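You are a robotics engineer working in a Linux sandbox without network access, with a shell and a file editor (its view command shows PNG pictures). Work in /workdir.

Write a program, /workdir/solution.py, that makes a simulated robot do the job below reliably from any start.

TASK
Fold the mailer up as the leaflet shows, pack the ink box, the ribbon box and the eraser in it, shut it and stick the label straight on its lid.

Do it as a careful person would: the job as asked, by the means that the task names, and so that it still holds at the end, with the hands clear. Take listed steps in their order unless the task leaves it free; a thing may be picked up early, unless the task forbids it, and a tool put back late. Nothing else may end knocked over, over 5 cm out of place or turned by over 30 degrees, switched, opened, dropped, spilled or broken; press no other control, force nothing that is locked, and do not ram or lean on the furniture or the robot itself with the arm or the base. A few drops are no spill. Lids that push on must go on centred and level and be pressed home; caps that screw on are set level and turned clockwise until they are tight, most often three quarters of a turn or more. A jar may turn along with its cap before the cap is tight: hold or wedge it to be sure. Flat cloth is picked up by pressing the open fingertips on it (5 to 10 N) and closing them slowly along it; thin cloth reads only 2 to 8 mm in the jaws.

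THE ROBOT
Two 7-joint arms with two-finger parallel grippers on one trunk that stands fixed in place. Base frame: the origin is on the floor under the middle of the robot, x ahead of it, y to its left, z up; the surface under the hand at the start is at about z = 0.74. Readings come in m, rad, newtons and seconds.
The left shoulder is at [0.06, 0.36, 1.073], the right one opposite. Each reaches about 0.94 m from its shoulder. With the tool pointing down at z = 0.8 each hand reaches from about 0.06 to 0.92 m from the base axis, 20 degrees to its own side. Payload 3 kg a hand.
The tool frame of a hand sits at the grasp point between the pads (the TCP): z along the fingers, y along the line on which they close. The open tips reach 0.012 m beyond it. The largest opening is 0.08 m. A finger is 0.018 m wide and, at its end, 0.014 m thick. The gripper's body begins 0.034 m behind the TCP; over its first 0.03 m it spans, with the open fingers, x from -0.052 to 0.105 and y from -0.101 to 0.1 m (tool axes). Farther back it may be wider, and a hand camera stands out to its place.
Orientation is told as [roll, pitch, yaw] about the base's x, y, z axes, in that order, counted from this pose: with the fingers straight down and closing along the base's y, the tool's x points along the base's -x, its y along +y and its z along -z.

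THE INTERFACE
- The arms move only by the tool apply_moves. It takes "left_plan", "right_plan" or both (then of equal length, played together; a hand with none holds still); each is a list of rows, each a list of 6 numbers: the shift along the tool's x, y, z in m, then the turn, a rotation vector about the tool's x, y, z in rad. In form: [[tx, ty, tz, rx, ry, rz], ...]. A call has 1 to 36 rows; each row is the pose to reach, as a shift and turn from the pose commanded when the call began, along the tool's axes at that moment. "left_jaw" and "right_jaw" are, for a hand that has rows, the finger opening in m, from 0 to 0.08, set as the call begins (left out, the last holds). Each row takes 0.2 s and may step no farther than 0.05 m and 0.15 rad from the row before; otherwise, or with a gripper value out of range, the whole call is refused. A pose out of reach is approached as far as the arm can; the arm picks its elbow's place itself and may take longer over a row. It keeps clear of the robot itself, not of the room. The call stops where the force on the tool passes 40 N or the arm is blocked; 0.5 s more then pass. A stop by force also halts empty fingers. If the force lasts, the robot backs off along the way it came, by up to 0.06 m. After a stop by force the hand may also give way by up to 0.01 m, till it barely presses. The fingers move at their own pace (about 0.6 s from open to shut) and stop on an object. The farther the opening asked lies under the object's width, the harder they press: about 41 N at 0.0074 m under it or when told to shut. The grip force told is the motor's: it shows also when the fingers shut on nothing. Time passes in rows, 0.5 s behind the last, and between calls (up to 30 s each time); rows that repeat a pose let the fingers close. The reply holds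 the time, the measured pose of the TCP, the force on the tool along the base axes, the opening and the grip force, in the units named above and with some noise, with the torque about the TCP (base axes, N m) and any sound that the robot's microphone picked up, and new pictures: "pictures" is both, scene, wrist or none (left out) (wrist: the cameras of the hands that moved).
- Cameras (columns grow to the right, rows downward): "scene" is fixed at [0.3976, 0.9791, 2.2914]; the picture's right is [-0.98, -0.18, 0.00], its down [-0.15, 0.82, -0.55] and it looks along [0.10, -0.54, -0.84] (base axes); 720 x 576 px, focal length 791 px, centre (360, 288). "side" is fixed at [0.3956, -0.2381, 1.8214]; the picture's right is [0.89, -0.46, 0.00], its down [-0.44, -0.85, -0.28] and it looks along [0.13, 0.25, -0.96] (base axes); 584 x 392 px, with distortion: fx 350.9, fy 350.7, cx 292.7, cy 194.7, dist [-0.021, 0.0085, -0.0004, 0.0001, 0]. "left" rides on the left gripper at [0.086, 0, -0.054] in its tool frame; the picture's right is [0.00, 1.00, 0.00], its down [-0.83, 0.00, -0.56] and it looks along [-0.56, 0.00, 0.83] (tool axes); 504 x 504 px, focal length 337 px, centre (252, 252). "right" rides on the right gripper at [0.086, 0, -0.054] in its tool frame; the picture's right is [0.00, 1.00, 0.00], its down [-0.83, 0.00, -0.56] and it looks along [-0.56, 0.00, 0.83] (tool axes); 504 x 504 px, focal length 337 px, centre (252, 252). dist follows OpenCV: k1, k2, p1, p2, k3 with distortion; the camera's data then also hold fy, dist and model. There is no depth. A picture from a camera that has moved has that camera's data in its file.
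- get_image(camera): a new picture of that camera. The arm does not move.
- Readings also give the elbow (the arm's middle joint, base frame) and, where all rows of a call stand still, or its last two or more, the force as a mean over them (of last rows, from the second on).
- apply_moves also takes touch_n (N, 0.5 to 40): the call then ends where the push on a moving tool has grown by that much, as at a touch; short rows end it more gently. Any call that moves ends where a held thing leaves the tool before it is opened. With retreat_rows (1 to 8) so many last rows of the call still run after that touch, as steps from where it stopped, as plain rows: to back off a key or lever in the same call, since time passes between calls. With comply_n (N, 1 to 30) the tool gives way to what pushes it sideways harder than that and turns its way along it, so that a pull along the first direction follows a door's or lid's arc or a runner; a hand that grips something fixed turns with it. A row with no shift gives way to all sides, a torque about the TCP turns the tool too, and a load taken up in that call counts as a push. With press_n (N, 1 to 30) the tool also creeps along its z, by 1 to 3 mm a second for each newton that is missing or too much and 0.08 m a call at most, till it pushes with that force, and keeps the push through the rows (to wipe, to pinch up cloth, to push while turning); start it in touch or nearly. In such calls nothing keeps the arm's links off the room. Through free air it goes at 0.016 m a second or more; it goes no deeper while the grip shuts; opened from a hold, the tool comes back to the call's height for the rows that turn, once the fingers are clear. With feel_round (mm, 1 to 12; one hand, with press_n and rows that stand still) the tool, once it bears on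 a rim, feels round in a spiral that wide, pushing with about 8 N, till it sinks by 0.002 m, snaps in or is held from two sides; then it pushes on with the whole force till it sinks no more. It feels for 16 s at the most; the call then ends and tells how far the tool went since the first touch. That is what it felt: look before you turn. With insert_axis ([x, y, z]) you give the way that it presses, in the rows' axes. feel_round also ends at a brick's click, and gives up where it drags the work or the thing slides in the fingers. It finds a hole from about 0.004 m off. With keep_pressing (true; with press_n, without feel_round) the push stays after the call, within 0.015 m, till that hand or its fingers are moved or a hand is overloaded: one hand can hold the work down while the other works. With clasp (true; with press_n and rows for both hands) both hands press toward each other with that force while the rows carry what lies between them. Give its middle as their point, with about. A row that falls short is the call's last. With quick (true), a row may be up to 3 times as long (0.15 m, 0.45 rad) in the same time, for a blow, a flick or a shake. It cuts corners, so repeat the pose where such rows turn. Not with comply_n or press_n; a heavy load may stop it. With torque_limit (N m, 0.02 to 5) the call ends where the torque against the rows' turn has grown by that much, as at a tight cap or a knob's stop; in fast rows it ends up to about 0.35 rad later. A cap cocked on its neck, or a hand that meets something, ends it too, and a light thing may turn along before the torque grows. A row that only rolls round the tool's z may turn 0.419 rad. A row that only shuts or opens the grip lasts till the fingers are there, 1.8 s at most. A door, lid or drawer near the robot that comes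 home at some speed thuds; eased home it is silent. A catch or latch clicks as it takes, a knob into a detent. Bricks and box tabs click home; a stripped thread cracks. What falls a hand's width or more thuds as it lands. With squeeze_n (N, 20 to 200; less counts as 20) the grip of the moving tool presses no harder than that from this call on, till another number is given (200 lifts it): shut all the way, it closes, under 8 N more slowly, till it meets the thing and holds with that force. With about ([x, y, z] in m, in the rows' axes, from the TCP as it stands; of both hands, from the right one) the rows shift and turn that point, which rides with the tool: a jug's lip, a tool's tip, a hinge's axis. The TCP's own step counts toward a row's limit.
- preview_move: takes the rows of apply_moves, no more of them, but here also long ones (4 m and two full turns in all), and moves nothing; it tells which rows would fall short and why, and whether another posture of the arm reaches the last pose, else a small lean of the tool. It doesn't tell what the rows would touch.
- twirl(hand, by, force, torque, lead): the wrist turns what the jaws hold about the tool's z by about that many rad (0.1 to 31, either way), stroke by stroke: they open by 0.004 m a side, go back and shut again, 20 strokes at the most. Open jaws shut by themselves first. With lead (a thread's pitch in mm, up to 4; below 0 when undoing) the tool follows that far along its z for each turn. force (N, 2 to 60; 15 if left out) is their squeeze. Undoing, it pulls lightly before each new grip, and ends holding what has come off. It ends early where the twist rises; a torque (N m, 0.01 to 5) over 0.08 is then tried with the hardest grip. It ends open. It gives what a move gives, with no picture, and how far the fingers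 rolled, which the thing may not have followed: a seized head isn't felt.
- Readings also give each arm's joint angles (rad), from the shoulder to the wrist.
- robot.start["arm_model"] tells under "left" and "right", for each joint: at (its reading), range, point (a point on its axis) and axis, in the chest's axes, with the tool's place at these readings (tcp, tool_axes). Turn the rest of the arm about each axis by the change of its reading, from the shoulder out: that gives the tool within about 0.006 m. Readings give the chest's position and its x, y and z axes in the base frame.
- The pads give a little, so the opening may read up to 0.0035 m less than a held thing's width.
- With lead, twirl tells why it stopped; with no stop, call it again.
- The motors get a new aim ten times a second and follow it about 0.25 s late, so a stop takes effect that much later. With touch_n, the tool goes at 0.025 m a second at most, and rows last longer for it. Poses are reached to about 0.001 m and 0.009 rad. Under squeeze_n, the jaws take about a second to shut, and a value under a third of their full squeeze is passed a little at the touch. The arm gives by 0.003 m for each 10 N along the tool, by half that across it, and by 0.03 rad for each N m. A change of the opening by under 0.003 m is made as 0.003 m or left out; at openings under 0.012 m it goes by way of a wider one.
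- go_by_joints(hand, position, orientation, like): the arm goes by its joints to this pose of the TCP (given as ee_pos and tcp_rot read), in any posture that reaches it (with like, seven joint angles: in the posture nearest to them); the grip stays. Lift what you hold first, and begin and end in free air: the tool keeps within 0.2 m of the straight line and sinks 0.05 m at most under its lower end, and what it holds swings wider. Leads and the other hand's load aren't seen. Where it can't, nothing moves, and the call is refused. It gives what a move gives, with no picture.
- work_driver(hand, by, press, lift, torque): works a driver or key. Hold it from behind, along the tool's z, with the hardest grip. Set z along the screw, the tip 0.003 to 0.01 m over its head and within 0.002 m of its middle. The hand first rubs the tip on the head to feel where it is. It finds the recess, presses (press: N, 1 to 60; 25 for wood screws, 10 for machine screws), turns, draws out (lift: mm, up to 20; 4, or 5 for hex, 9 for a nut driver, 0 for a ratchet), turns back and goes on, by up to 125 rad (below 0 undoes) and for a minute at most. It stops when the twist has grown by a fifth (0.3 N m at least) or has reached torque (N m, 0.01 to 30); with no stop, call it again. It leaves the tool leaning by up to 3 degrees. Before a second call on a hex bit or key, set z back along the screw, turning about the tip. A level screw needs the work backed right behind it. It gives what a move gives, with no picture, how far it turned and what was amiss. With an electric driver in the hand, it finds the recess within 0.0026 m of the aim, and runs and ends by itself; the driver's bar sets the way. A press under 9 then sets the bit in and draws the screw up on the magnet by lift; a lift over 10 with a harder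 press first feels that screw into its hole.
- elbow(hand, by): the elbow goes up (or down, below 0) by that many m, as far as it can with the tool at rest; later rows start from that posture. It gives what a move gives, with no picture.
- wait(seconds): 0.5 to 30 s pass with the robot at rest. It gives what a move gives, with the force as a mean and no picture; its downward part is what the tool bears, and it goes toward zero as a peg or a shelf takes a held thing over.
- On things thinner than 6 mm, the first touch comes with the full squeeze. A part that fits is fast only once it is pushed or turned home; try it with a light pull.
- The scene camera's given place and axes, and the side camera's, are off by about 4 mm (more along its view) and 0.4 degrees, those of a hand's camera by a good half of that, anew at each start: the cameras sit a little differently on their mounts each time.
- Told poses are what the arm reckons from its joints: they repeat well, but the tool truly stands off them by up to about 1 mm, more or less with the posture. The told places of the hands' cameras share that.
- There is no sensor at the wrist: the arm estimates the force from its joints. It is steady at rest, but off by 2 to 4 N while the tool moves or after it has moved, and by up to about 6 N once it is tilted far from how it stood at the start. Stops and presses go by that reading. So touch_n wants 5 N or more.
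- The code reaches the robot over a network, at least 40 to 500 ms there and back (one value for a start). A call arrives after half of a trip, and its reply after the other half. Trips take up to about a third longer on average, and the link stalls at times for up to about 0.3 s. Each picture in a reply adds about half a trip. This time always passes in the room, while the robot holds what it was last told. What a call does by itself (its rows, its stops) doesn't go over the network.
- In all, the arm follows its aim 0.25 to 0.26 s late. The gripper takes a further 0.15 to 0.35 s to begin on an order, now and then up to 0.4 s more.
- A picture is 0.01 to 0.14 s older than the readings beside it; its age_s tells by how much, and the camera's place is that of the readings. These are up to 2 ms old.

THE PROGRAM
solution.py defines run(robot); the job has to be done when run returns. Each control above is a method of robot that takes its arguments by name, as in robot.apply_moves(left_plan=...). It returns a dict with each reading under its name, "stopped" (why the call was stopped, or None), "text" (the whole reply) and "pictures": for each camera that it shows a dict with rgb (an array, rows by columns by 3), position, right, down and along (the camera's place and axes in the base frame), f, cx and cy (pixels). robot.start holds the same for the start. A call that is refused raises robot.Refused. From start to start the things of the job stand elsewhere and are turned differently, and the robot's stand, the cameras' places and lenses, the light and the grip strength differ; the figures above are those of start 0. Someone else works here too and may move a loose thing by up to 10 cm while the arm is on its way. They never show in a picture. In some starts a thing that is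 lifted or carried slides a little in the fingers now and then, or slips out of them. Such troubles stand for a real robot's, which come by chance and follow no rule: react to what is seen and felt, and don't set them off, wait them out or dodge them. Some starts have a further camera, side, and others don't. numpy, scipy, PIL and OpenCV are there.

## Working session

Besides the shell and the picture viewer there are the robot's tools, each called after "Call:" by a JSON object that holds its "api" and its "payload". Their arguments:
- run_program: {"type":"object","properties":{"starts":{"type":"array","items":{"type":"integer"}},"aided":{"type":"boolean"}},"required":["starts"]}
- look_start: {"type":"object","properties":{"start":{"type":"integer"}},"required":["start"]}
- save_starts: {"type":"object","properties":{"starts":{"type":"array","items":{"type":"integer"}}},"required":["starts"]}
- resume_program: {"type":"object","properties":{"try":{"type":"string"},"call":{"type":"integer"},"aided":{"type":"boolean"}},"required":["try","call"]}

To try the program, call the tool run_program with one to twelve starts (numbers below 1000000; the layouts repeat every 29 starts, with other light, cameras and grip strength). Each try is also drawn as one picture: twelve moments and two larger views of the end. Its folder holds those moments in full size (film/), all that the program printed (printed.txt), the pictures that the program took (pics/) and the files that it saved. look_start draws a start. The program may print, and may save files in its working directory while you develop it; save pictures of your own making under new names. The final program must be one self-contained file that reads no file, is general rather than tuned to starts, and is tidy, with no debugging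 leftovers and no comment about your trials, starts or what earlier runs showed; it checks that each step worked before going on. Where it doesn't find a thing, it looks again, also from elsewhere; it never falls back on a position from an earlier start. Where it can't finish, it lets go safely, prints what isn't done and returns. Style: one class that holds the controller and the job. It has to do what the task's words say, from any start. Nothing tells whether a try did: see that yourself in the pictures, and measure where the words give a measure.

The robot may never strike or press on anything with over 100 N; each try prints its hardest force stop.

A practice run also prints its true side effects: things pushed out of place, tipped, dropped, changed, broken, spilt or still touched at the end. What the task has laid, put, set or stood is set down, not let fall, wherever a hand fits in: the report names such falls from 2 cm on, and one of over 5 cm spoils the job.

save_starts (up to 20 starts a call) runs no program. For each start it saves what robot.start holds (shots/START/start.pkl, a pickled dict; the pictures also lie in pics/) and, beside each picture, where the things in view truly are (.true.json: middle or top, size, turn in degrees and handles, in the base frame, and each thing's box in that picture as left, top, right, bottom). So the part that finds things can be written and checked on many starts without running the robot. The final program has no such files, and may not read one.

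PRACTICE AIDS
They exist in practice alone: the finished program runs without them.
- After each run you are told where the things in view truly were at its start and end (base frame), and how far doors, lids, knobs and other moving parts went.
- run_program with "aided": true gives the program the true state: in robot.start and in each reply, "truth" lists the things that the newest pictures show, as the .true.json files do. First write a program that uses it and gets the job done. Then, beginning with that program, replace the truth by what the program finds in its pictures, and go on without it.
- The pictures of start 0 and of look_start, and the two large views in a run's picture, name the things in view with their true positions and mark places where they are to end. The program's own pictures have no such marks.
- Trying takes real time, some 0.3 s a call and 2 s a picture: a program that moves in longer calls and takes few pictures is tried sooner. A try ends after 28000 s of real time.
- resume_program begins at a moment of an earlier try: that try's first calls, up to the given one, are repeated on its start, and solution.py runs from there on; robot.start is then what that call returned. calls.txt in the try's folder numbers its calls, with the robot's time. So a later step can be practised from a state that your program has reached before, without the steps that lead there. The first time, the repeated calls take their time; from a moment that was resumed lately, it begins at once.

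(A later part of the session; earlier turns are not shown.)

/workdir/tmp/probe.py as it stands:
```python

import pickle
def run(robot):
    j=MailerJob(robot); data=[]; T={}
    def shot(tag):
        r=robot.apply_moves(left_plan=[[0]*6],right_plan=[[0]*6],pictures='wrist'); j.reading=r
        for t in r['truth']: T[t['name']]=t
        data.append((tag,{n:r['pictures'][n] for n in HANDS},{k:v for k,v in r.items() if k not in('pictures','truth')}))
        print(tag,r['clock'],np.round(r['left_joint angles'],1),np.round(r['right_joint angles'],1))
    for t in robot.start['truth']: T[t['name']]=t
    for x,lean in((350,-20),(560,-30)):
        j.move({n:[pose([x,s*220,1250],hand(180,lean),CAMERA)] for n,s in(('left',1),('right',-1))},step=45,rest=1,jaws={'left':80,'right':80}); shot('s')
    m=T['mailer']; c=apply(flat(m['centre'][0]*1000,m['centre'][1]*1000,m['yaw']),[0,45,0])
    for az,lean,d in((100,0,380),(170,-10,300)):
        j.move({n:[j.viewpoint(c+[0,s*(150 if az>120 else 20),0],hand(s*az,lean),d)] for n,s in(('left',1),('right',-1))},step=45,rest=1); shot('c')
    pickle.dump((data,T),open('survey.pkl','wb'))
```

```bash
cd /workdir; cat src/a_head.py src/g_job.py
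```

```text
"""Folds the mailer, packs it, shuts it and labels it.

Lengths are in mm and angles in degrees. A hand's pose is a 4x4 matrix with the tool's axes
and its origin between the fingertips. The mailer's frame has its origin under the middle of
the base panel, y toward the lid and z up.
"""
import re

import cv2
import numpy as np
from scipy.optimize import least_squares
from scipy.spatial.transform import Rotation

TABLE = 740.0
TIP = 12.0
PIXEL = 0.5
HANDS = ('left', 'right')
SIGN = {'left': -1, 'right': 1}
PARTNER = {'left': 'right', 'right': 'left'}
SHOULDER = {name: np.array([60, -360 * sign, 1073]) for name, sign in SIGN.items()}
WRIST = 219
DOWN = np.diag([1.0, -1.0, -1.0])
CAMERA = np.array([86.0, 0.0, -54.0 - TIP])
CAMERA_AXIS = np.array([-0.56, 0.0, 0.83])

CARD = 3.0
# name: parent, direction away from the hinge, the hinge's place in that direction, outline when flat
MIDDLE_PANELS = {
    'base': (None, None, None, [(93.3, -51.5), (93.3, 51.5)]),
    'front': ('base', (0, -1), 51.5, [(90, -107.5), (90, -51.5)]),
    'back': ('base', (0, 1), 51.5, [(90, 51.5), (90, 108.3)]),
    'lid': ('back', (0, 1), 108.3, [(82, 108.3), (82, 208)]),
    'tuck': ('lid', (0, 1), 208, [(76.5, 208), (76.5, 236), (74.5, 244.5), (70, 250.5), (62, 255.5), (54, 257)]),
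}
EAR = [(90, 54), (132.5, 54), (136, 58), (136, 89), (113, 103.5), (90, 105)]
SIDE_PANELS = {
    'front ear': ('front', 90, [(x, -y) for x, y in EAR]),
    'back ear': ('back', 90, EAR),
    'wing': ('lid', 82, [(82, 110), (90, 111.5), (99, 116), (108, 123.5), (120, 138), (128.5, 152), (128.5, 183),
                         (82, 199)]),
    'outer': ('base', 93.3, [(93.3, -52.5), (150.4, -52.5), (150.4, 52.5), (93.3, 52.5)]),
    'ridge': ('outer', 150.4, [(150.4, -48.5), (157.1, -48.5), (157.1, 48.5), (150.4, 48.5)]),
    'inner': ('ridge', 157.1, [(157.1, -48.3), (210, -45.7), (210, 45.7), (157.1, 48.3)]),
}
PANELS = {name: (parent, out, hinge, np.array(half + [(-x, y) for x, y in half[::-1]]))
          for name, (parent, out, hinge, half) in MIDDLE_PANELS.items()}
PANELS.update({f'{side} {name}': (parent if parent in MIDDLE_PANELS else f'{side} {parent}', (sign, 0), hinge,
                                  np.array(outline) * [sign, 1])
               for side, sign in SIGN.items() for name, (parent, hinge, outline) in SIDE_PANELS.items()})
HINGES = list(PANELS)[1:]
ITEMS = {'ink box': (72, 44, 18), 'ribbon box': (76, 40, 17), 'eraser': (66, 30, 17)}
# item: its place (x, y) in the tray, and the roll and height of the fingertips that lay it there
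SLOTS = {'ink box': (-40, 4, 12, 15), 'ribbon box': (42, 4, -12, 15), 'eraser': (2, 8, 0, 21)}
FEEDER = 59
# The bright and dark patches of the feeder, seen from above: weight, span across the label, span along it.
FEEDER_SHADES = [(1, (-26, 26), (-36, 36)), (0.4, (-28, 28), (54, 76)), (-0.4, (-30, 30), (-56, -47)),
                 (-0.5, (36, 43), (-5, 45)), (-0.5, (-43, -36), (-5, 45))]
AIR = (560, -300, TABLE + 230)

CELL = 5
GRID = np.array([[(x, y, TABLE) for y in range(-700, 750, CELL)] for x in range(100, 1050, CELL)])
# What the hands sweep while they fold, in the mailer's frame: near the table, and lower than an item.
WORK_ZONE = [(90, -135), (305, -50), (305, 20), (250, 200), (125, 305), (25, 315)]
LOW_ZONE = [(90, -140), (280, -50), (280, 20), (150, 200), (40, 290)]
BEHIND_LID = [(170, 100), (170, 400)]
HAND_OUTLINE = np.array([(x, y, -44) for x in (-26, 0, 26) for y in np.linspace(-102, 102, 9)]
                        + [(x, y, -55) for x in (-53, 65, 106) for y in (-19, 19)])


def cos(degrees):
    return np.cos(np.radians(degrees))


def sin(degrees):
    return np.sin(np.radians(degrees))


def spin(vector):
    """The turn given by a rotation vector in rad."""
    return cv2.Rodrigues(np.asarray(vector, float))[0]


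def rot(axis, degrees):
    """The turn about the axis 'x', 'y' or 'z'."""
    return spin(np.radians(degrees) * np.eye(3)['xyz'.index(axis)])


def pose(point, turn=np.eye(3), at=(0, 0, 0)):
    """The pose with this turn whose own point `at` lies at `point`."""
    matrix = np.eye(4)
    matrix[:3, :3] = turn
    matrix[:3, 3] = np.asarray(point, float) - turn @ np.asarray(at, float)
    return matrix


def hand(azimuth, lean=0, roll=0):
    """Fingers down, camera toward `azimuth`; the body leans that way and rolls to its left."""
    return rot('z', azimuth) @ rot('y', lean) @ rot('x', -roll) @ DOWN


def flat(x, y, yaw):
    """A frame on the table."""
    return pose([x, y, TABLE], rot('z', yaw))


def polar(radius, degrees, across=0):
    """The point at `radius` along a ray and `across` behind it (clockwise)."""
    return np.array([radius * cos(degrees) + across * sin(degrees), radius * sin(degrees) - across * cos(degrees)])


def raised(target, height):
    return pose([0, 0, height]) @ target


def at_least(target, height):
    """The pose, raised to this height over the table if it is lower."""
    return raised(target, max(TABLE + height - target[2, 3], 0))


def heading(matrix):
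    return np.degrees(np.arctan2(matrix[1, 0], matrix[0, 0]))


def corners(*spans):
    return np.stack(np.meshgrid(*spans), -1).reshape(-1, len(spans))


def apply(matrix, points):
    return np.asarray(points, float) @ matrix[:3, :3].T + matrix[:3, 3]


def climb(score, place, steps):
    """The frame in the plane of `place` with the best score nearby, by ever smaller shifts and turns."""
    for step in steps:
        moves = [pose([x, y, 0], rot('z', yaw)) for x, y, yaw in step * np.r_[np.eye(3), -np.eye(3)]]
        for _ in range(15):
            best = max([place] + [place @ move for move in moves], key=score)
            if best is place:
                break
            place = best
    return place


def wrap(degrees, period=360):
    return (degrees + period / 2) % period - period / 2


class MailerJob:
    """The controller of both arms and the job that they do."""

    def __init__(self, robot):
        self.robot = robot
        self.reading = robot.start
        self.aim = {name: self.measured(name) for name in HANDS}
        self.jaw = {}
        self.mount = {name: np.eye(4) for name in HANDS}
        self.grey = {}
        self.brown = {name: np.array([0.23, -0.015]) for name in HANDS}
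        self.base = None
        self.main, self.other = 'right', 'left'
        self.items = {}
        self.label = self.grip = self.edge = self.room = self.footing = None
        self.label_grips = [(0, 0), (0, -25), (180, 0), (180, -35), (180, -50), (0, -45)]
        self.angle = dict.fromkeys(HINGES, 0.0)
        self.creased = set()
        self.ajar = False


    # ---------------------------------------------------------------- the job

    def ensure(self, step, check, tries=4):
        """Does a step, and does it again until the check finds that it has worked."""
        for _ in range(tries):
            self.attempt(step)
            if self.persist(check):
                return
        raise RuntimeError('the step did not work')

    def attempt(self, action):
        """Does something that may fail."""
        try:
            action()
        except RuntimeError as trouble:
            self.recover(trouble)

    def persist(self, action):
        """What the action returns, after a second go if there was trouble."""
        try:
            return action()
        except RuntimeError as trouble:
            self.recover(trouble)
        return action()

    def prepare(self):
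        self.make_room()
        if not (self.persist(self.calibrate) or self.calibrate()):
            raise RuntimeError('the blank does not look as it should')

    def raise_walls(self):
        flaps, ears = ['lid', 'tuck'], ['left front ear', 'right front ear']
        self.ensure(self.fold_front, lambda: self.inspect({'front': 68}) < 20)
        self.ensure(self.fold_back, lambda: self.inspect({'back': 60}, ['front', *flaps]) < 15)
        self.ensure(self.crease_front, lambda: self.inspect({'front': 86}, ['back', *flaps, *ears]) < 7)

    def turn_ears_in(self):
        for side in HANDS:
            ears = {f'{side} front ear': 75, f'{side} back ear': 75}
            self.ensure(lambda: self.fold_ears(side), lambda: self.inspect(ears, ['front', 'back', 'lid', 'tuck']) < 14)

    def roll_sides(self):
        for side in ('right', 'left'):
            self.ensure(lambda: self.fold_side(side), lambda: self.side_latched(side))

    def pack_items(self):
        for item in ITEMS:
            for _ in range(5):
                self.attempt(lambda: self.pack(item))
                self.persist(lambda: self.locate(item))
                if self.seated(item):
                    break
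            if not self.in_tray(item):
                raise RuntimeError(f'the {item} could not be packed')
        self.persist(lambda: self.inspect({}, ['lid', 'tuck']))

    def shut_lid(self):
        flaps = {'left wing': 95, 'right wing': 95, 'tuck': 54}
        self.ensure(self.fold_lid_flaps, lambda: self.inspect(flaps, ['lid']) < 12 and len(self.creased) == 2)
        self.ensure(self.shut, lambda: self.inspect({'lid': 90}) < 10)
        if self.ajar:
            raise RuntimeError('something keeps the lid from going home')

    def stick_label(self):
        self.ensure(self.peel_label, self.label_held)
        self.attempt(self.lay_label)
        self.ensure(self.rub_label, self.labelled, tries=2)

    def work(self):
        """Does the whole job, or as much of it as can be done."""
        steps = [self.prepare, self.raise_walls, self.turn_ears_in, self.roll_sides, self.pack_items, self.shut_lid,
                 self.stick_label]
        try:
            while steps:
                steps[0]()
                steps.pop(0)
            for name in HANDS:
                self.withdraw(name)
        except (RuntimeError, ValueError, self.robot.Refused) as trouble:
            self.recover(trouble)
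        print('not done: ' + ', '.join(step.__name__.replace('_', ' ') for step in steps) if steps else 'done')


def run(robot):
    MailerJob(robot).work()
```

```bash
cd /workdir; ls runs | tail -30; ls runs/120_start120; sed -n 570,600p runs/120_start120/calls.txt | cut -c1-260; cat runs/120_start120/printed.txt; ls dev
```

```text
117_start84
118_start34
119_start100
119_start101
119_start102
119_start103
119_start104
119_start105
119_start106
119_start107
119_start108
119_start109
119_start110
119_start111
120_start112
120_start113
120_start114
120_start115
120_start116
120_start117
120_start118
120_start119
120_start120
120_start121
120_start122
120_start123
121_start120
121_start121
122_start120
123_start120
calls.txt
film
film.png
pics
printed.txt
solution.py
570 1345.8 s apply_moves
571 1347.2 s apply_moves
572 1347.6 s preview_move
573 1349.0 s apply_moves
574 1349.4 s preview_move
575 1349.8 s preview_move
576 1354.2 s apply_moves
577 1356.1 s apply_moves
578 1359.6 s apply_moves
579 1362.1 s apply_moves
580 1365.3 s apply_moves
581 1367.4 s apply_moves
582 1369.9 s apply_moves
583 1371.3 s apply_moves
584 1374.8 s apply_moves
585 1376.3 s apply_moves
586 1377.3 s apply_moves
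587 1379.8 s apply_moves
588 1381.3 s apply_moves
589 1383.1 s apply_moves
590 1384.6 s apply_moves
591 1385.7 s apply_moves
592 1388.1 s apply_moves
593 1389.6 s apply_moves
594 1391.6 s apply_moves
595 1393.2 s go_by_joints
596 1394.7 s apply_moves
597 1395.7 s apply_moves
598 1399.6 s apply_moves
599 1401.9 s apply_moves
600 1404.5 s apply_moves
trouble: a pose is out of reach
trouble: the label was not found
trouble: the label was not found
trouble: the label was not found
trouble: the step did not work
not done: stick label
__pycache__
arms.py
chk.py
cols.py
dry.py
ed.py
final.sh
final_119.py
final_120.py
fk.py
ik.py
last.sh
layouts.py
lc.sh
lg.sh
lib.py
mk.sh
model.py
mont.py
n1.py
n2.py
n3.py
n4.py
pl.py
post.py
probe.py
rect.py
steps.py
stub.py
t1.py
t2.py
t3.py
t4.py
t5.py
tops.py
vt.py
wrap.py
```

```bash
cd /workdir; for r in 121_start120 121_start121 122_start120 123_start120; do echo == $r; ls runs/$r | head -20 | tr '\n' ' '; echo; cat runs/$r/printed.txt | tail -12 | cut -c1-300; wc -l runs/$r/calls.txt; tail -22 runs/$r/solution.py | tail -18; done; cat dev/stub.py; cat dev/probe.py | head -50
```

```text
== 121_start120
calls.txt film film.png log.txt look_005_left.pkl look_005_right.pkl look_010_left.pkl look_010_right.pkl look_017_left.pkl look_028_left.pkl look_041_right.pkl look_054_left.pkl look_054_right.pkl look_059_left.pkl look_059_right.pkl look_072_right.pkl look_085_left.pkl look_085_right.pkl look_090_left.pkl look_090_right.pkl 
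done
625 runs/121_start120/calls.txt
def reachtest(j):
    j.withdraw('left'); j.withdraw('right')
    for (x,y) in ((239,-312),(230,-360),(220,-420)):
      b=np.degrees(np.arctan2(y+360,x-60)); o=''
      for lean in (25,30,35):
        for az in (0,-45,-90,-135,180,135):
            turn=rot('z',b)@rot('y',lean)@hand(az); top=pose([x-11*cos(b),y-11*sin(b),TABLE+21],turn); w=np.array([cos(b),sin(b),0])
            tw=(j.twist('right',j.aim['right'])+j.twist('right',top))/2
            path=[pose([480,-380,1000],hand(-tw)),pose(150*w+(0,0,150))@top,pose(40*w+(0,0,40))@top,top,pose(100*w)@top]
            t=j.robot.preview_move(right_plan=j.rows('right',path))['text']; m=re.search(r'row \d+: [^;]*',t)
            print(x,y,lean,az,'tw%.0f'%j.twist('right',top),m.group(0)[:90] if 'short by' in t else 'ok')
    for (x,y) in ((239,-312),(230,-360)):
        for az in (71,161,251):
            top=pose([x,y,TABLE+6],hand(az)); path=[pose([450,0,950],hand(az)),raised(top,85),top]
            t=j.robot.preview_move(left_plan=j.rows('left',path))['text']; m=re.search(r'row \d+: [^;]*',t)
            print('left',x,y,az,m.group(0)[:90] if 'short by' in t else 'ok')
def run(robot):
    dev(robot,["work()"])
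== 121_start121
calls.txt film film.png log.txt look_006_left.pkl look_006_right.pkl look_011_left.pkl look_011_right.pkl look_016_left.pkl look_027_left.pkl look_039_left.pkl look_039_right.pkl look_044_left.pkl look_044_right.pkl look_050_left.pkl look_050_right.pkl look_061_left.pkl look_061_right.pkl look_067_left.pkl look_067_right.pkl 
trouble: stopped in row 3 (left hand): the force on the tool passed its limit at 53 N (the readings are from after the stop); the commanded pose is now the measured one
trouble: the side wall did not fold over the ears
trouble: the side wall did not fold over the ears
trouble: the side wall did not fold over the ears
trouble: the mailer does not look as it should
trouble: the mailer does not look as it should
not done: roll sides, pack items, shut lid, stick label
506 runs/121_start121/calls.txt
def reachtest(j):
    j.withdraw('left'); j.withdraw('right')
    for (x,y) in ((239,-312),(230,-360),(220,-420)):
      b=np.degrees(np.arctan2(y+360,x-60)); o=''
      for lean in (25,30,35):
        for az in (0,-45,-90,-135,180,135):
            turn=rot('z',b)@rot('y',lean)@hand(az); top=pose([x-11*cos(b),y-11*sin(b),TABLE+21],turn); w=np.array([cos(b),sin(b),0])
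            tw=(j.twist('right',j.aim['right'])+j.twist('right',top))/2
            path=[pose([480,-380,1000],hand(-tw)),pose(150*w+(0,0,150))@top,pose(40*w+(0,0,40))@top,top,pose(100*w)@top]
            t=j.robot.preview_move(right_plan=j.rows('right',path))['text']; m=re.search(r'row \d+: [^;]*',t)
            print(x,y,lean,az,'tw%.0f'%j.twist('right',top),m.group(0)[:90] if 'short by' in t else 'ok')
    for (x,y) in ((239,-312),(230,-360)):
        for az in (71,161,251):
            top=pose([x,y,TABLE+6],hand(az)); path=[pose([450,0,950],hand(az)),raised(top,85),top]
            t=j.robot.preview_move(left_plan=j.rows('left',path))['text']; m=re.search(r'row \d+: [^;]*',t)
            print('left',x,y,az,m.group(0)[:90] if 'short by' in t else 'ok')
def run(robot):
    dev(robot,["work()"])
== 122_start120
calls.txt film film.png printed.txt solution.py 
right_ee_pos: [0.3591, -0.3652, 0.8743]
right_tcp_rot: [0.578, 0.534, -1.279]
right_wrist_force: [0.2, -1.6, 0.1]
right_mean force: [0.17, -1.65, 0.07]
right_moment: [0.07, 0.14, 0.01]
right_opening: 0.0205
right_grasp_force: 0.0
right_joint angles: [-0.346, -0.276, 0.108, 3.03, 1.525, 0.73, -0.173]
right_elbow: [0.0559, -0.3489, 1.399]
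right joints allow a turn about the tool's z of: [2.094, -3.316]
chest position: [-0.0, -0.0002, 1.0729]
chest axes: [[1.0, 0.0, 0.0], [0.0, 1.0, 0.0], [0.0, 0.0, 1.0]]
581 runs/122_start120/calls.txt
def run(robot):
    print(robot.start['text'])
== 123_start120
calls.txt film film.png log.txt look_590_left.pkl marks.txt pics printed.txt solution.py state_590.pkl state_593.pkl state_598.pkl state_623.pkl 
[0.056, 0.005, -0.297, 2.92, 1.73, 0.719, -0.456]
PREVIEW coarse every row is in reach
PREVIEW fine every row is in reach
False
623 runs/123_start120/calls.txt
        j.base=flat(390,25,-84.3); j.angle.update({h:90 for h in HINGES}); j.jaw={"right":0,"left":80}
        turn=rot("x",28)@hand(180,0)
        j.label=j.aim["right"]@np.linalg.inv(pose([0,-23,10],turn))
        j.grip=pose([0,-29,0],rot("x",90)@hand(180,0)); j.label_grips.sort(key=lambda o:o==(180,0))
        path=j.peel_path(180,0,28)
        print(j.reading["right_joint angles"])
        print("PREVIEW coarse",j.robot.preview_move(right_plan=j.rows("right",path[7:]))["text"])
        print("PREVIEW fine",j.robot.preview_move(right_plan=j.rows("right",j.subdivide({"right":path[7:10]},6,7)["right"]))["text"])
        try:
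            j.move({"right": path[7:10]}, step=6, rest=0)
            j.move({"right": path[10:]}, step=15)
        except RuntimeError as trouble:
            print("holding on after:", trouble, j.reading["text"][-700:])
            j.glide("right", [at_least(j.aim["right"], 200)], step=20)
        j.grey={n:np.ones(3) for n in HANDS}
        print(j.persist(j.label_held))
        j.attempt(j.lay_label); j.attempt(j.rub_label)
    dev(robot,[setup])


# ======================= dev stub
import os, pickle, time, sys, traceback
SH={'mailer front wall':'front','mailer back wall':'back','mailer lid':'lid','mailer tuck flap':'tuck'}
for s_ in HANDS:
    for a_,b_ in(('front ear','front ear'),('back ear','back ear'),('outer wall','outer'),('wall top','ridge'),('inner wall','inner'),('lid wing','wing')): SH[f'mailer {s_} {a_}']=f'{s_} {b_}'
def ab(n): return n if ' ' not in n else n[0].upper()+''.join(w[0] for w in n.split()[1:])
class Spy:
    def __init__(s,r):
        s.r=r; s.start=r.start; s.Refused=r.Refused; s.n=0; s.T={}; s.now={}; s.job=None; s.f=open('log.txt','w'); s.up(r.start)
    def up(s,r):
        if 'truth' in r:
            s.now={t['name']:t for t in r['truth']}; s.moved=''
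            for n in('mailer','label feeder',*ITEMS):
                if n in s.now and n in s.T:
                    d=1e3*(np.array(s.now[n]['centre'])-s.T[n]['centre'])
                    if np.linalg.norm(d)>(3 if n=='label feeder' else 14): s.moved+=f" MOVED {n} {d.round()} {wrap(s.now[n]['yaw']-s.T[n]['yaw']):.0f}"
            s.T.update(s.now)
    def line(s,r,names=HANDS):
        j=s.job; o=''
        if 'left_ee_pos' not in r: return o
        B=np.eye(4) if j.base is None else np.linalg.inv(j.base)
        for h in names:
            R=Rotation.from_euler('xyz',r[h+'_tcp_rot']).as_matrix()@hand(180); p=apply(B,1e3*np.array(r[h+'_ee_pos'])+R[:,2]*TIP); F=B[:3,:3]@r.get(h+'_mean force',r[h+'_wrist_force'])
            o+=f" {h[0].upper()}({p[0]:.1f},{p[1]:.1f},{p[2]:.1f}) F({F[0]:.0f},{F[1]:.0f},{F[2]:.0f}) o{r[h+'_opening']*1e3:.1f}{'g%.0f'%r[h+'_grasp_force'] if s.both else ''} q{r[h+'_joint angles'][2]:.1f},{r[h+'_joint angles'][4]:.1f},{r[h+'_joint angles'][5]:.1f}"
        m=s.now.get('mailer')
        if m and j.base is not None:
            p=apply(B,1e3*np.array(m['centre'])); o+=f" M({p[0]:.0f},{p[1]:.0f},{p[2]:.0f} y{wrap(m['yaw']-heading(j.base)):.0f} t{m['tilt']})"
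        t=s.now.get('label')
        if t and s.lab and j.label is not None:
            F=np.linalg.inv(j.label) if np.linalg.norm(1e3*np.array(t['centre'])-j.label[:3,3])<100 else B; p=apply(F,1e3*np.array(t['centre'])); o+=f" LAB({p[0]:.0f},{p[1]:.0f},{p[2]:.0f} y{wrap(t['yaw']+heading(F)):.0f} t{t['tilt']})"
        o+=' '+' '.join(f"{ab(SH[n])}={t['now']:.0f}" for n,t in sorted(s.now.items(),key=lambda x:SH.get(x[0],'')) if n in SH and abs(t['now'])>.7)
        o+=getattr(s,'moved','')
        if r.get('stopped'): o+=' STOP '+r['stopped'][:110]
        for l in r['text'].split('\n'):
            if any(w in l for w in('heard','short','leant','out of reach')): o+=' | '+l[:160]
        return o
    check=told=lab=both=False
    def margin(s,a):
        hs=[h for h in HANDS if h+'_plan' in a]; j=s.job
        if len(hs)!=1: return ''
        h=hs[0]; rows=np.array(a[h+'_plan']); A=j.aim[h]; d=apply(j.aim[PARTNER[h]],(0,0,-100))-apply(A,rows[-1,:3]*1000+(0,0,-100)); d[2]=0
        if np.linalg.norm(d)>420 or abs(rows[:,:3]).max()<.008: return ''
        d=A[:3,:3].T@d/np.linalg.norm(d); o=''
        for m in(24,12):
            t=s.r.preview_move(**{h+'_plan':(rows+[*d*m/1000,0,0,0]).tolist()})['text']; s.n+=1
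            if 'short by' not in t: break
            o=f' MARGIN<{m} '+re.search(r'row \d+: [^;]*',t).group(0)[:50]+f'/{len(rows)}'
        return o
    def __getattr__(s,k):
        fn=getattr(s.r,k)
        def call(**a):
            mg=s.margin(a) if k=='apply_moves' and s.check else ''
            r=fn(**a); s.n+=1; s.up(r); names=[h for h in HANDS if h+'_plan' in a or a.get('hand')==h]
            if k=='go_by_joints' and not s.told: s.told=True; s.f.write(r['text'][:300].replace('\n',' / ')+' ... '+r['text'][-200:].replace('\n',' / ')+'\n')
            fr=[f.name for f in traceback.extract_stack() if f.filename==__file__ or f.filename.endswith('solution.py')]
            fr=[f for f in fr if f not in('run','call','move','go','wrapped','<module>','ensure','<lambda>','work')]
            if s.both: names=HANDS
            s.f.write(f"[{s.n}] {r.get('clock',0):.0f}s {'.'.join(fr[-2:])}{s.line(r,names)}{mg}\n"); s.f.flush(); return r
        return call
def dev(robot,stages,resume=None,check=False):
    spy=Spy(robot); spy.check=check; j=MailerJob(spy); spy.job=j
    if resume:
        import glob
        S=pickle.load(open(glob.glob('/workdir/runs/%s/state_%d.pkl'%resume)[0],'rb')); j.__dict__.update({k:v for k,v in S.items() if v is not None}); spy.n=resume[1]
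    mf=open('marks.txt','w')
    sv=j.overview
    def overview(*a):
        V=sv(*a); pickle.dump(([{k:v for k,v in w.items() if k in('hand','told','f','cx','cy')} for w in V],spy.T),open('views_%d.pkl'%spy.n,'wb')); return V
    dv=j.develop
    def develop(name,pic):
        pickle.dump((name,pic,{k:v for k,v in j.reading.items() if k!='pictures'},{k:v for k,v in j.__dict__.items() if k in('base','angle','mount','grey','brown','items')},spy.now),open('look_%03d_%s.pkl'%(spy.n,name),'wb')); return dv(name,pic)
    j.develop=develop
    def mark(tag):
        pickle.dump({k:v for k,v in j.__dict__.items() if k not in('robot','reading') and not callable(v)},open('state_%d.pkl'%spy.n,'wb'))
        print(f'[{spy.n}] {j.reading["clock"]:.0f}s',tag,spy.line(j.reading,()),flush=True,file=mf)
    fl=j.find_label
    def find_label(): spy.lab=True; fl()
    j.find_label=find_label
    en=j.ensure
    def ensure(*a,**k): en(*a,**k); mark('ok')
    j.ensure=ensure
    j.mark=mark; j.spy=lambda: spy
    for st in stages:
        try: (st(j) if callable(st) else eval('j.'+st))
        except RuntimeError as e: print('FAILED',st,e); mark('fail'); break
        mark(st if isinstance(st,str) else st.__name__)
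ALL=['prepare()','raise_walls()','turn_ears_in()','roll_sides()','pack_items()','shut_lid()','stick_label()']
def dropper(j):
    where={'ink box':-58,'ribbon box':48,'eraser':38}; c=j.carry; done=set(); pk=j.pack; cur=[None]
    def pack(i): cur[0]=i; pk(i)
    def carry(name,way):
        i=cur[0]
        if i in done: return c(name,way)
        done.add(i); p=way[2].copy(); p[0,3]=where[i]; c(name,[*way[:2],p]); j.go(name,p,jaw=ITEMS[i][1]+8,rest=4); j.go(name,p,jaw=0,rest=4); j.go(name,*way[2:])
    j.pack=pack; j.carry=carry
def crease(j): j.ensure(j.crease_front, lambda: j.inspect({'front': 86}, ['back','lid','tuck','left front ear','right front ear']) < 7)

def reachtest(j):
    j.withdraw('left'); j.withdraw('right')
    for (x,y) in ((239,-312),(230,-360),(220,-420)):
      b=np.degrees(np.arctan2(y+360,x-60)); o=''
      for lean in (25,30,35):
        for az in (0,-45,-90,-135,180,135):
            turn=rot('z',b)@rot('y',lean)@hand(az); top=pose([x-11*cos(b),y-11*sin(b),TABLE+21],turn); w=np.array([cos(b),sin(b),0])
            tw=(j.twist('right',j.aim['right'])+j.twist('right',top))/2
            path=[pose([480,-380,1000],hand(-tw)),pose(150*w+(0,0,150))@top,pose(40*w+(0,0,40))@top,top,pose(100*w)@top]
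            t=j.robot.preview_move(right_plan=j.rows('right',path))['text']; m=re.search(r'row \d+: [^;]*',t)
            print(x,y,lean,az,'tw%.0f'%j.twist('right',top),m.group(0)[:90] if 'short by' in t else 'ok')
    for (x,y) in ((239,-312),(230,-360)):
        for az in (71,161,251):
            top=pose([x,y,TABLE+6],hand(az)); path=[pose([450,0,950],hand(az)),raised(top,85),top]
            t=j.robot.preview_move(left_plan=j.rows('left',path))['text']; m=re.search(r'row \d+: [^;]*',t)
            print('left',x,y,az,m.group(0)[:90] if 'short by' in t else 'ok')
```

```bash
cd /workdir; cat dev/ik.py dev/fk.py | head -120; cat dev/layouts.py | head -40
```

```text
import sys,pickle,numpy as np
sys.path.insert(0,'/workdir/dev')
exec(open('/workdir/src/a_head.py').read().split('class MailerJob')[0])
from layouts import truth
S=pickle.load(open('/workdir/shots/16/start.pkl','rb'))
def model(h):
    m=S['arm_model'][h]; return np.array(m['point'])*1e3+[0,0,1073],np.array(m['axis']),np.array(m['at']),np.array(m['range']),np.array(m['tcp'])*1e3+[0,0,1073],np.array(m['tool_axes'])
def fkj(M,q):
    P,A,at,rg,tcp,ax=M; R=np.eye(3); t=np.zeros(3); ps=[];as_=[]
    for p0,a0,z,a in zip(P,A,at,q):
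        p=R@p0+t; u=R@a0; ps.append(p); as_.append(u); Q=spin(u*(a-z)); R=Q@R; t=Q@(t-p)+p
    Rt=R@ax.T; pt=R@tcp+t+TIP*Rt[:,2]; ps=np.array(ps); as_=np.array(as_)
    return pose(pt,Rt),np.r_[np.cross(as_,pt-ps).T/300,as_.T],ps
def ik(M,T,q,iters=60,pref=None,gain=0.3):
    rg=M[3]; q=np.array(q,float)
    for i in range(iters):
        F,J,ps=fkj(M,q); e=np.r_[(T-F)[:3,3]/300,Rotation.from_matrix(T[:3,:3]@F[:3,:3].T).as_rotvec()]
        Ji=J.T@np.linalg.inv(J@J.T+1e-4*np.eye(6))
        g=np.exp(-(q-rg[:,0])/0.25)-np.exp(-(rg[:,1]-q)/0.25); g[2]-=0.05*q[2]
        if pref is not None: g=pref-q
        d=Ji@e+(gain*(np.eye(7)-Ji@J)@g if i<iters-6 else 0); d*=min(1,0.4/abs(d).max()); q=np.clip(q+d,rg[:,0],rg[:,1])
    return q,np.linalg.norm(e),min((q-rg[:,0]).min(),(rg[:,1]-q).min()),ps
def lab(s):
    T=truth(s); t=T.get('label feeder'); l=T.get('label')
    if t is None: return None
    R=rot('z',t['yaw']); return pose(np.array(l['centre'])*1e3 if l else [*(np.array(t['centre'])*1e3+R@[0,-30,0])[:2],799],R)
if __name__=='__main__':
    M=model('right'); print(M[3].round(2).tolist()); print(fkj(M,M[2])[0].round(2))
    for s in range(29):
        L=lab(s)
        if L is None: print(s,'?'); continue
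        o='%2d (%d,%d) %4d'%(s,L[0,3],L[1,3],heading(L))
        for az,slant in((0,45),(180,45),(0,30),(180,30)):
            T=L@pose([0,-50,0],rot('x',slant)@hand(az))
            o+=' ||'
            for q5 in(-2.3,2.3):
                best=(-1,None)
                for q7 in(-2.5,-.8,1):
                    for q3 in(-.6,.6):
                        q,e,m,ps=ik(M,T,[-q3,.2,q3,2,q5,.4,q7],40)
                        if e<.003 and m>best[0] and q[4]*q5>0: best=(m,q)
                o+=' %.2f[%4.1f %4.1f %4.1f]'%(best[0],best[1][2],best[1][4],best[1][6]) if best[1] is not None else ' '*20
        print(o)
import pickle,numpy as np,json,sys
from scipy.spatial.transform import Rotation as Rot
def fk(m,q):
    R=np.eye(3); t=np.zeros(3); P=[]
    for p0,a0,at,a in zip(m['point'],m['axis'],m['at'],q):
        p=R@np.array(p0)+t; ax=R@np.array(a0); P.append((p,ax))
        Q=Rot.from_rotvec(ax*(a-at)).as_matrix(); R=Q@R; t=Q@(t-p)+p
    return P,R@np.array(m['tcp'])+t,R
if __name__=='__main__':
    s=pickle.load(open('/workdir/shots/16/start.pkl','rb')); n,ql,qr=json.loads(open(sys.argv[1]).readlines()[-1])
    for h,q in(('left',ql),('right',qr)):
        m=s['arm_model'][h]; P,t,R=fk(m,q); print(h,[np.round(p+s['chest position'],2).tolist() for p,a in P[2:]],np.round(t+s['chest position'],3))
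import json,glob,numpy as np,pickle
def truth(s):
    T={}
    for f in glob.glob(f'/workdir/shots/{s}/pics/*.true.json'):
        t=json.load(open(f))
        for o in (t if isinstance(t,list) else t.get('things',t)): T[o['name']]=o
    return T
if __name__=='__main__':
    for s in range(29):
        T=truth(s); f=lambda n:('%.2f %5.2f %4d'%(*T[n]['centre'][:2],T[n]['yaw']) if n in T else '      -        ')
        print('%2d'%s,'M',f('mailer'),'|F',f('label feeder'),'|Lf',f('leaflet'),'|i',f('ink box'),'|r',f('ribbon box'),'|e',f('eraser'),[n for n in T if not n.startswith('mailer') and n not in('label feeder','leaflet','ink box','ribbon box','eraser','label')])
    print(truth(16)['leaflet'])
```

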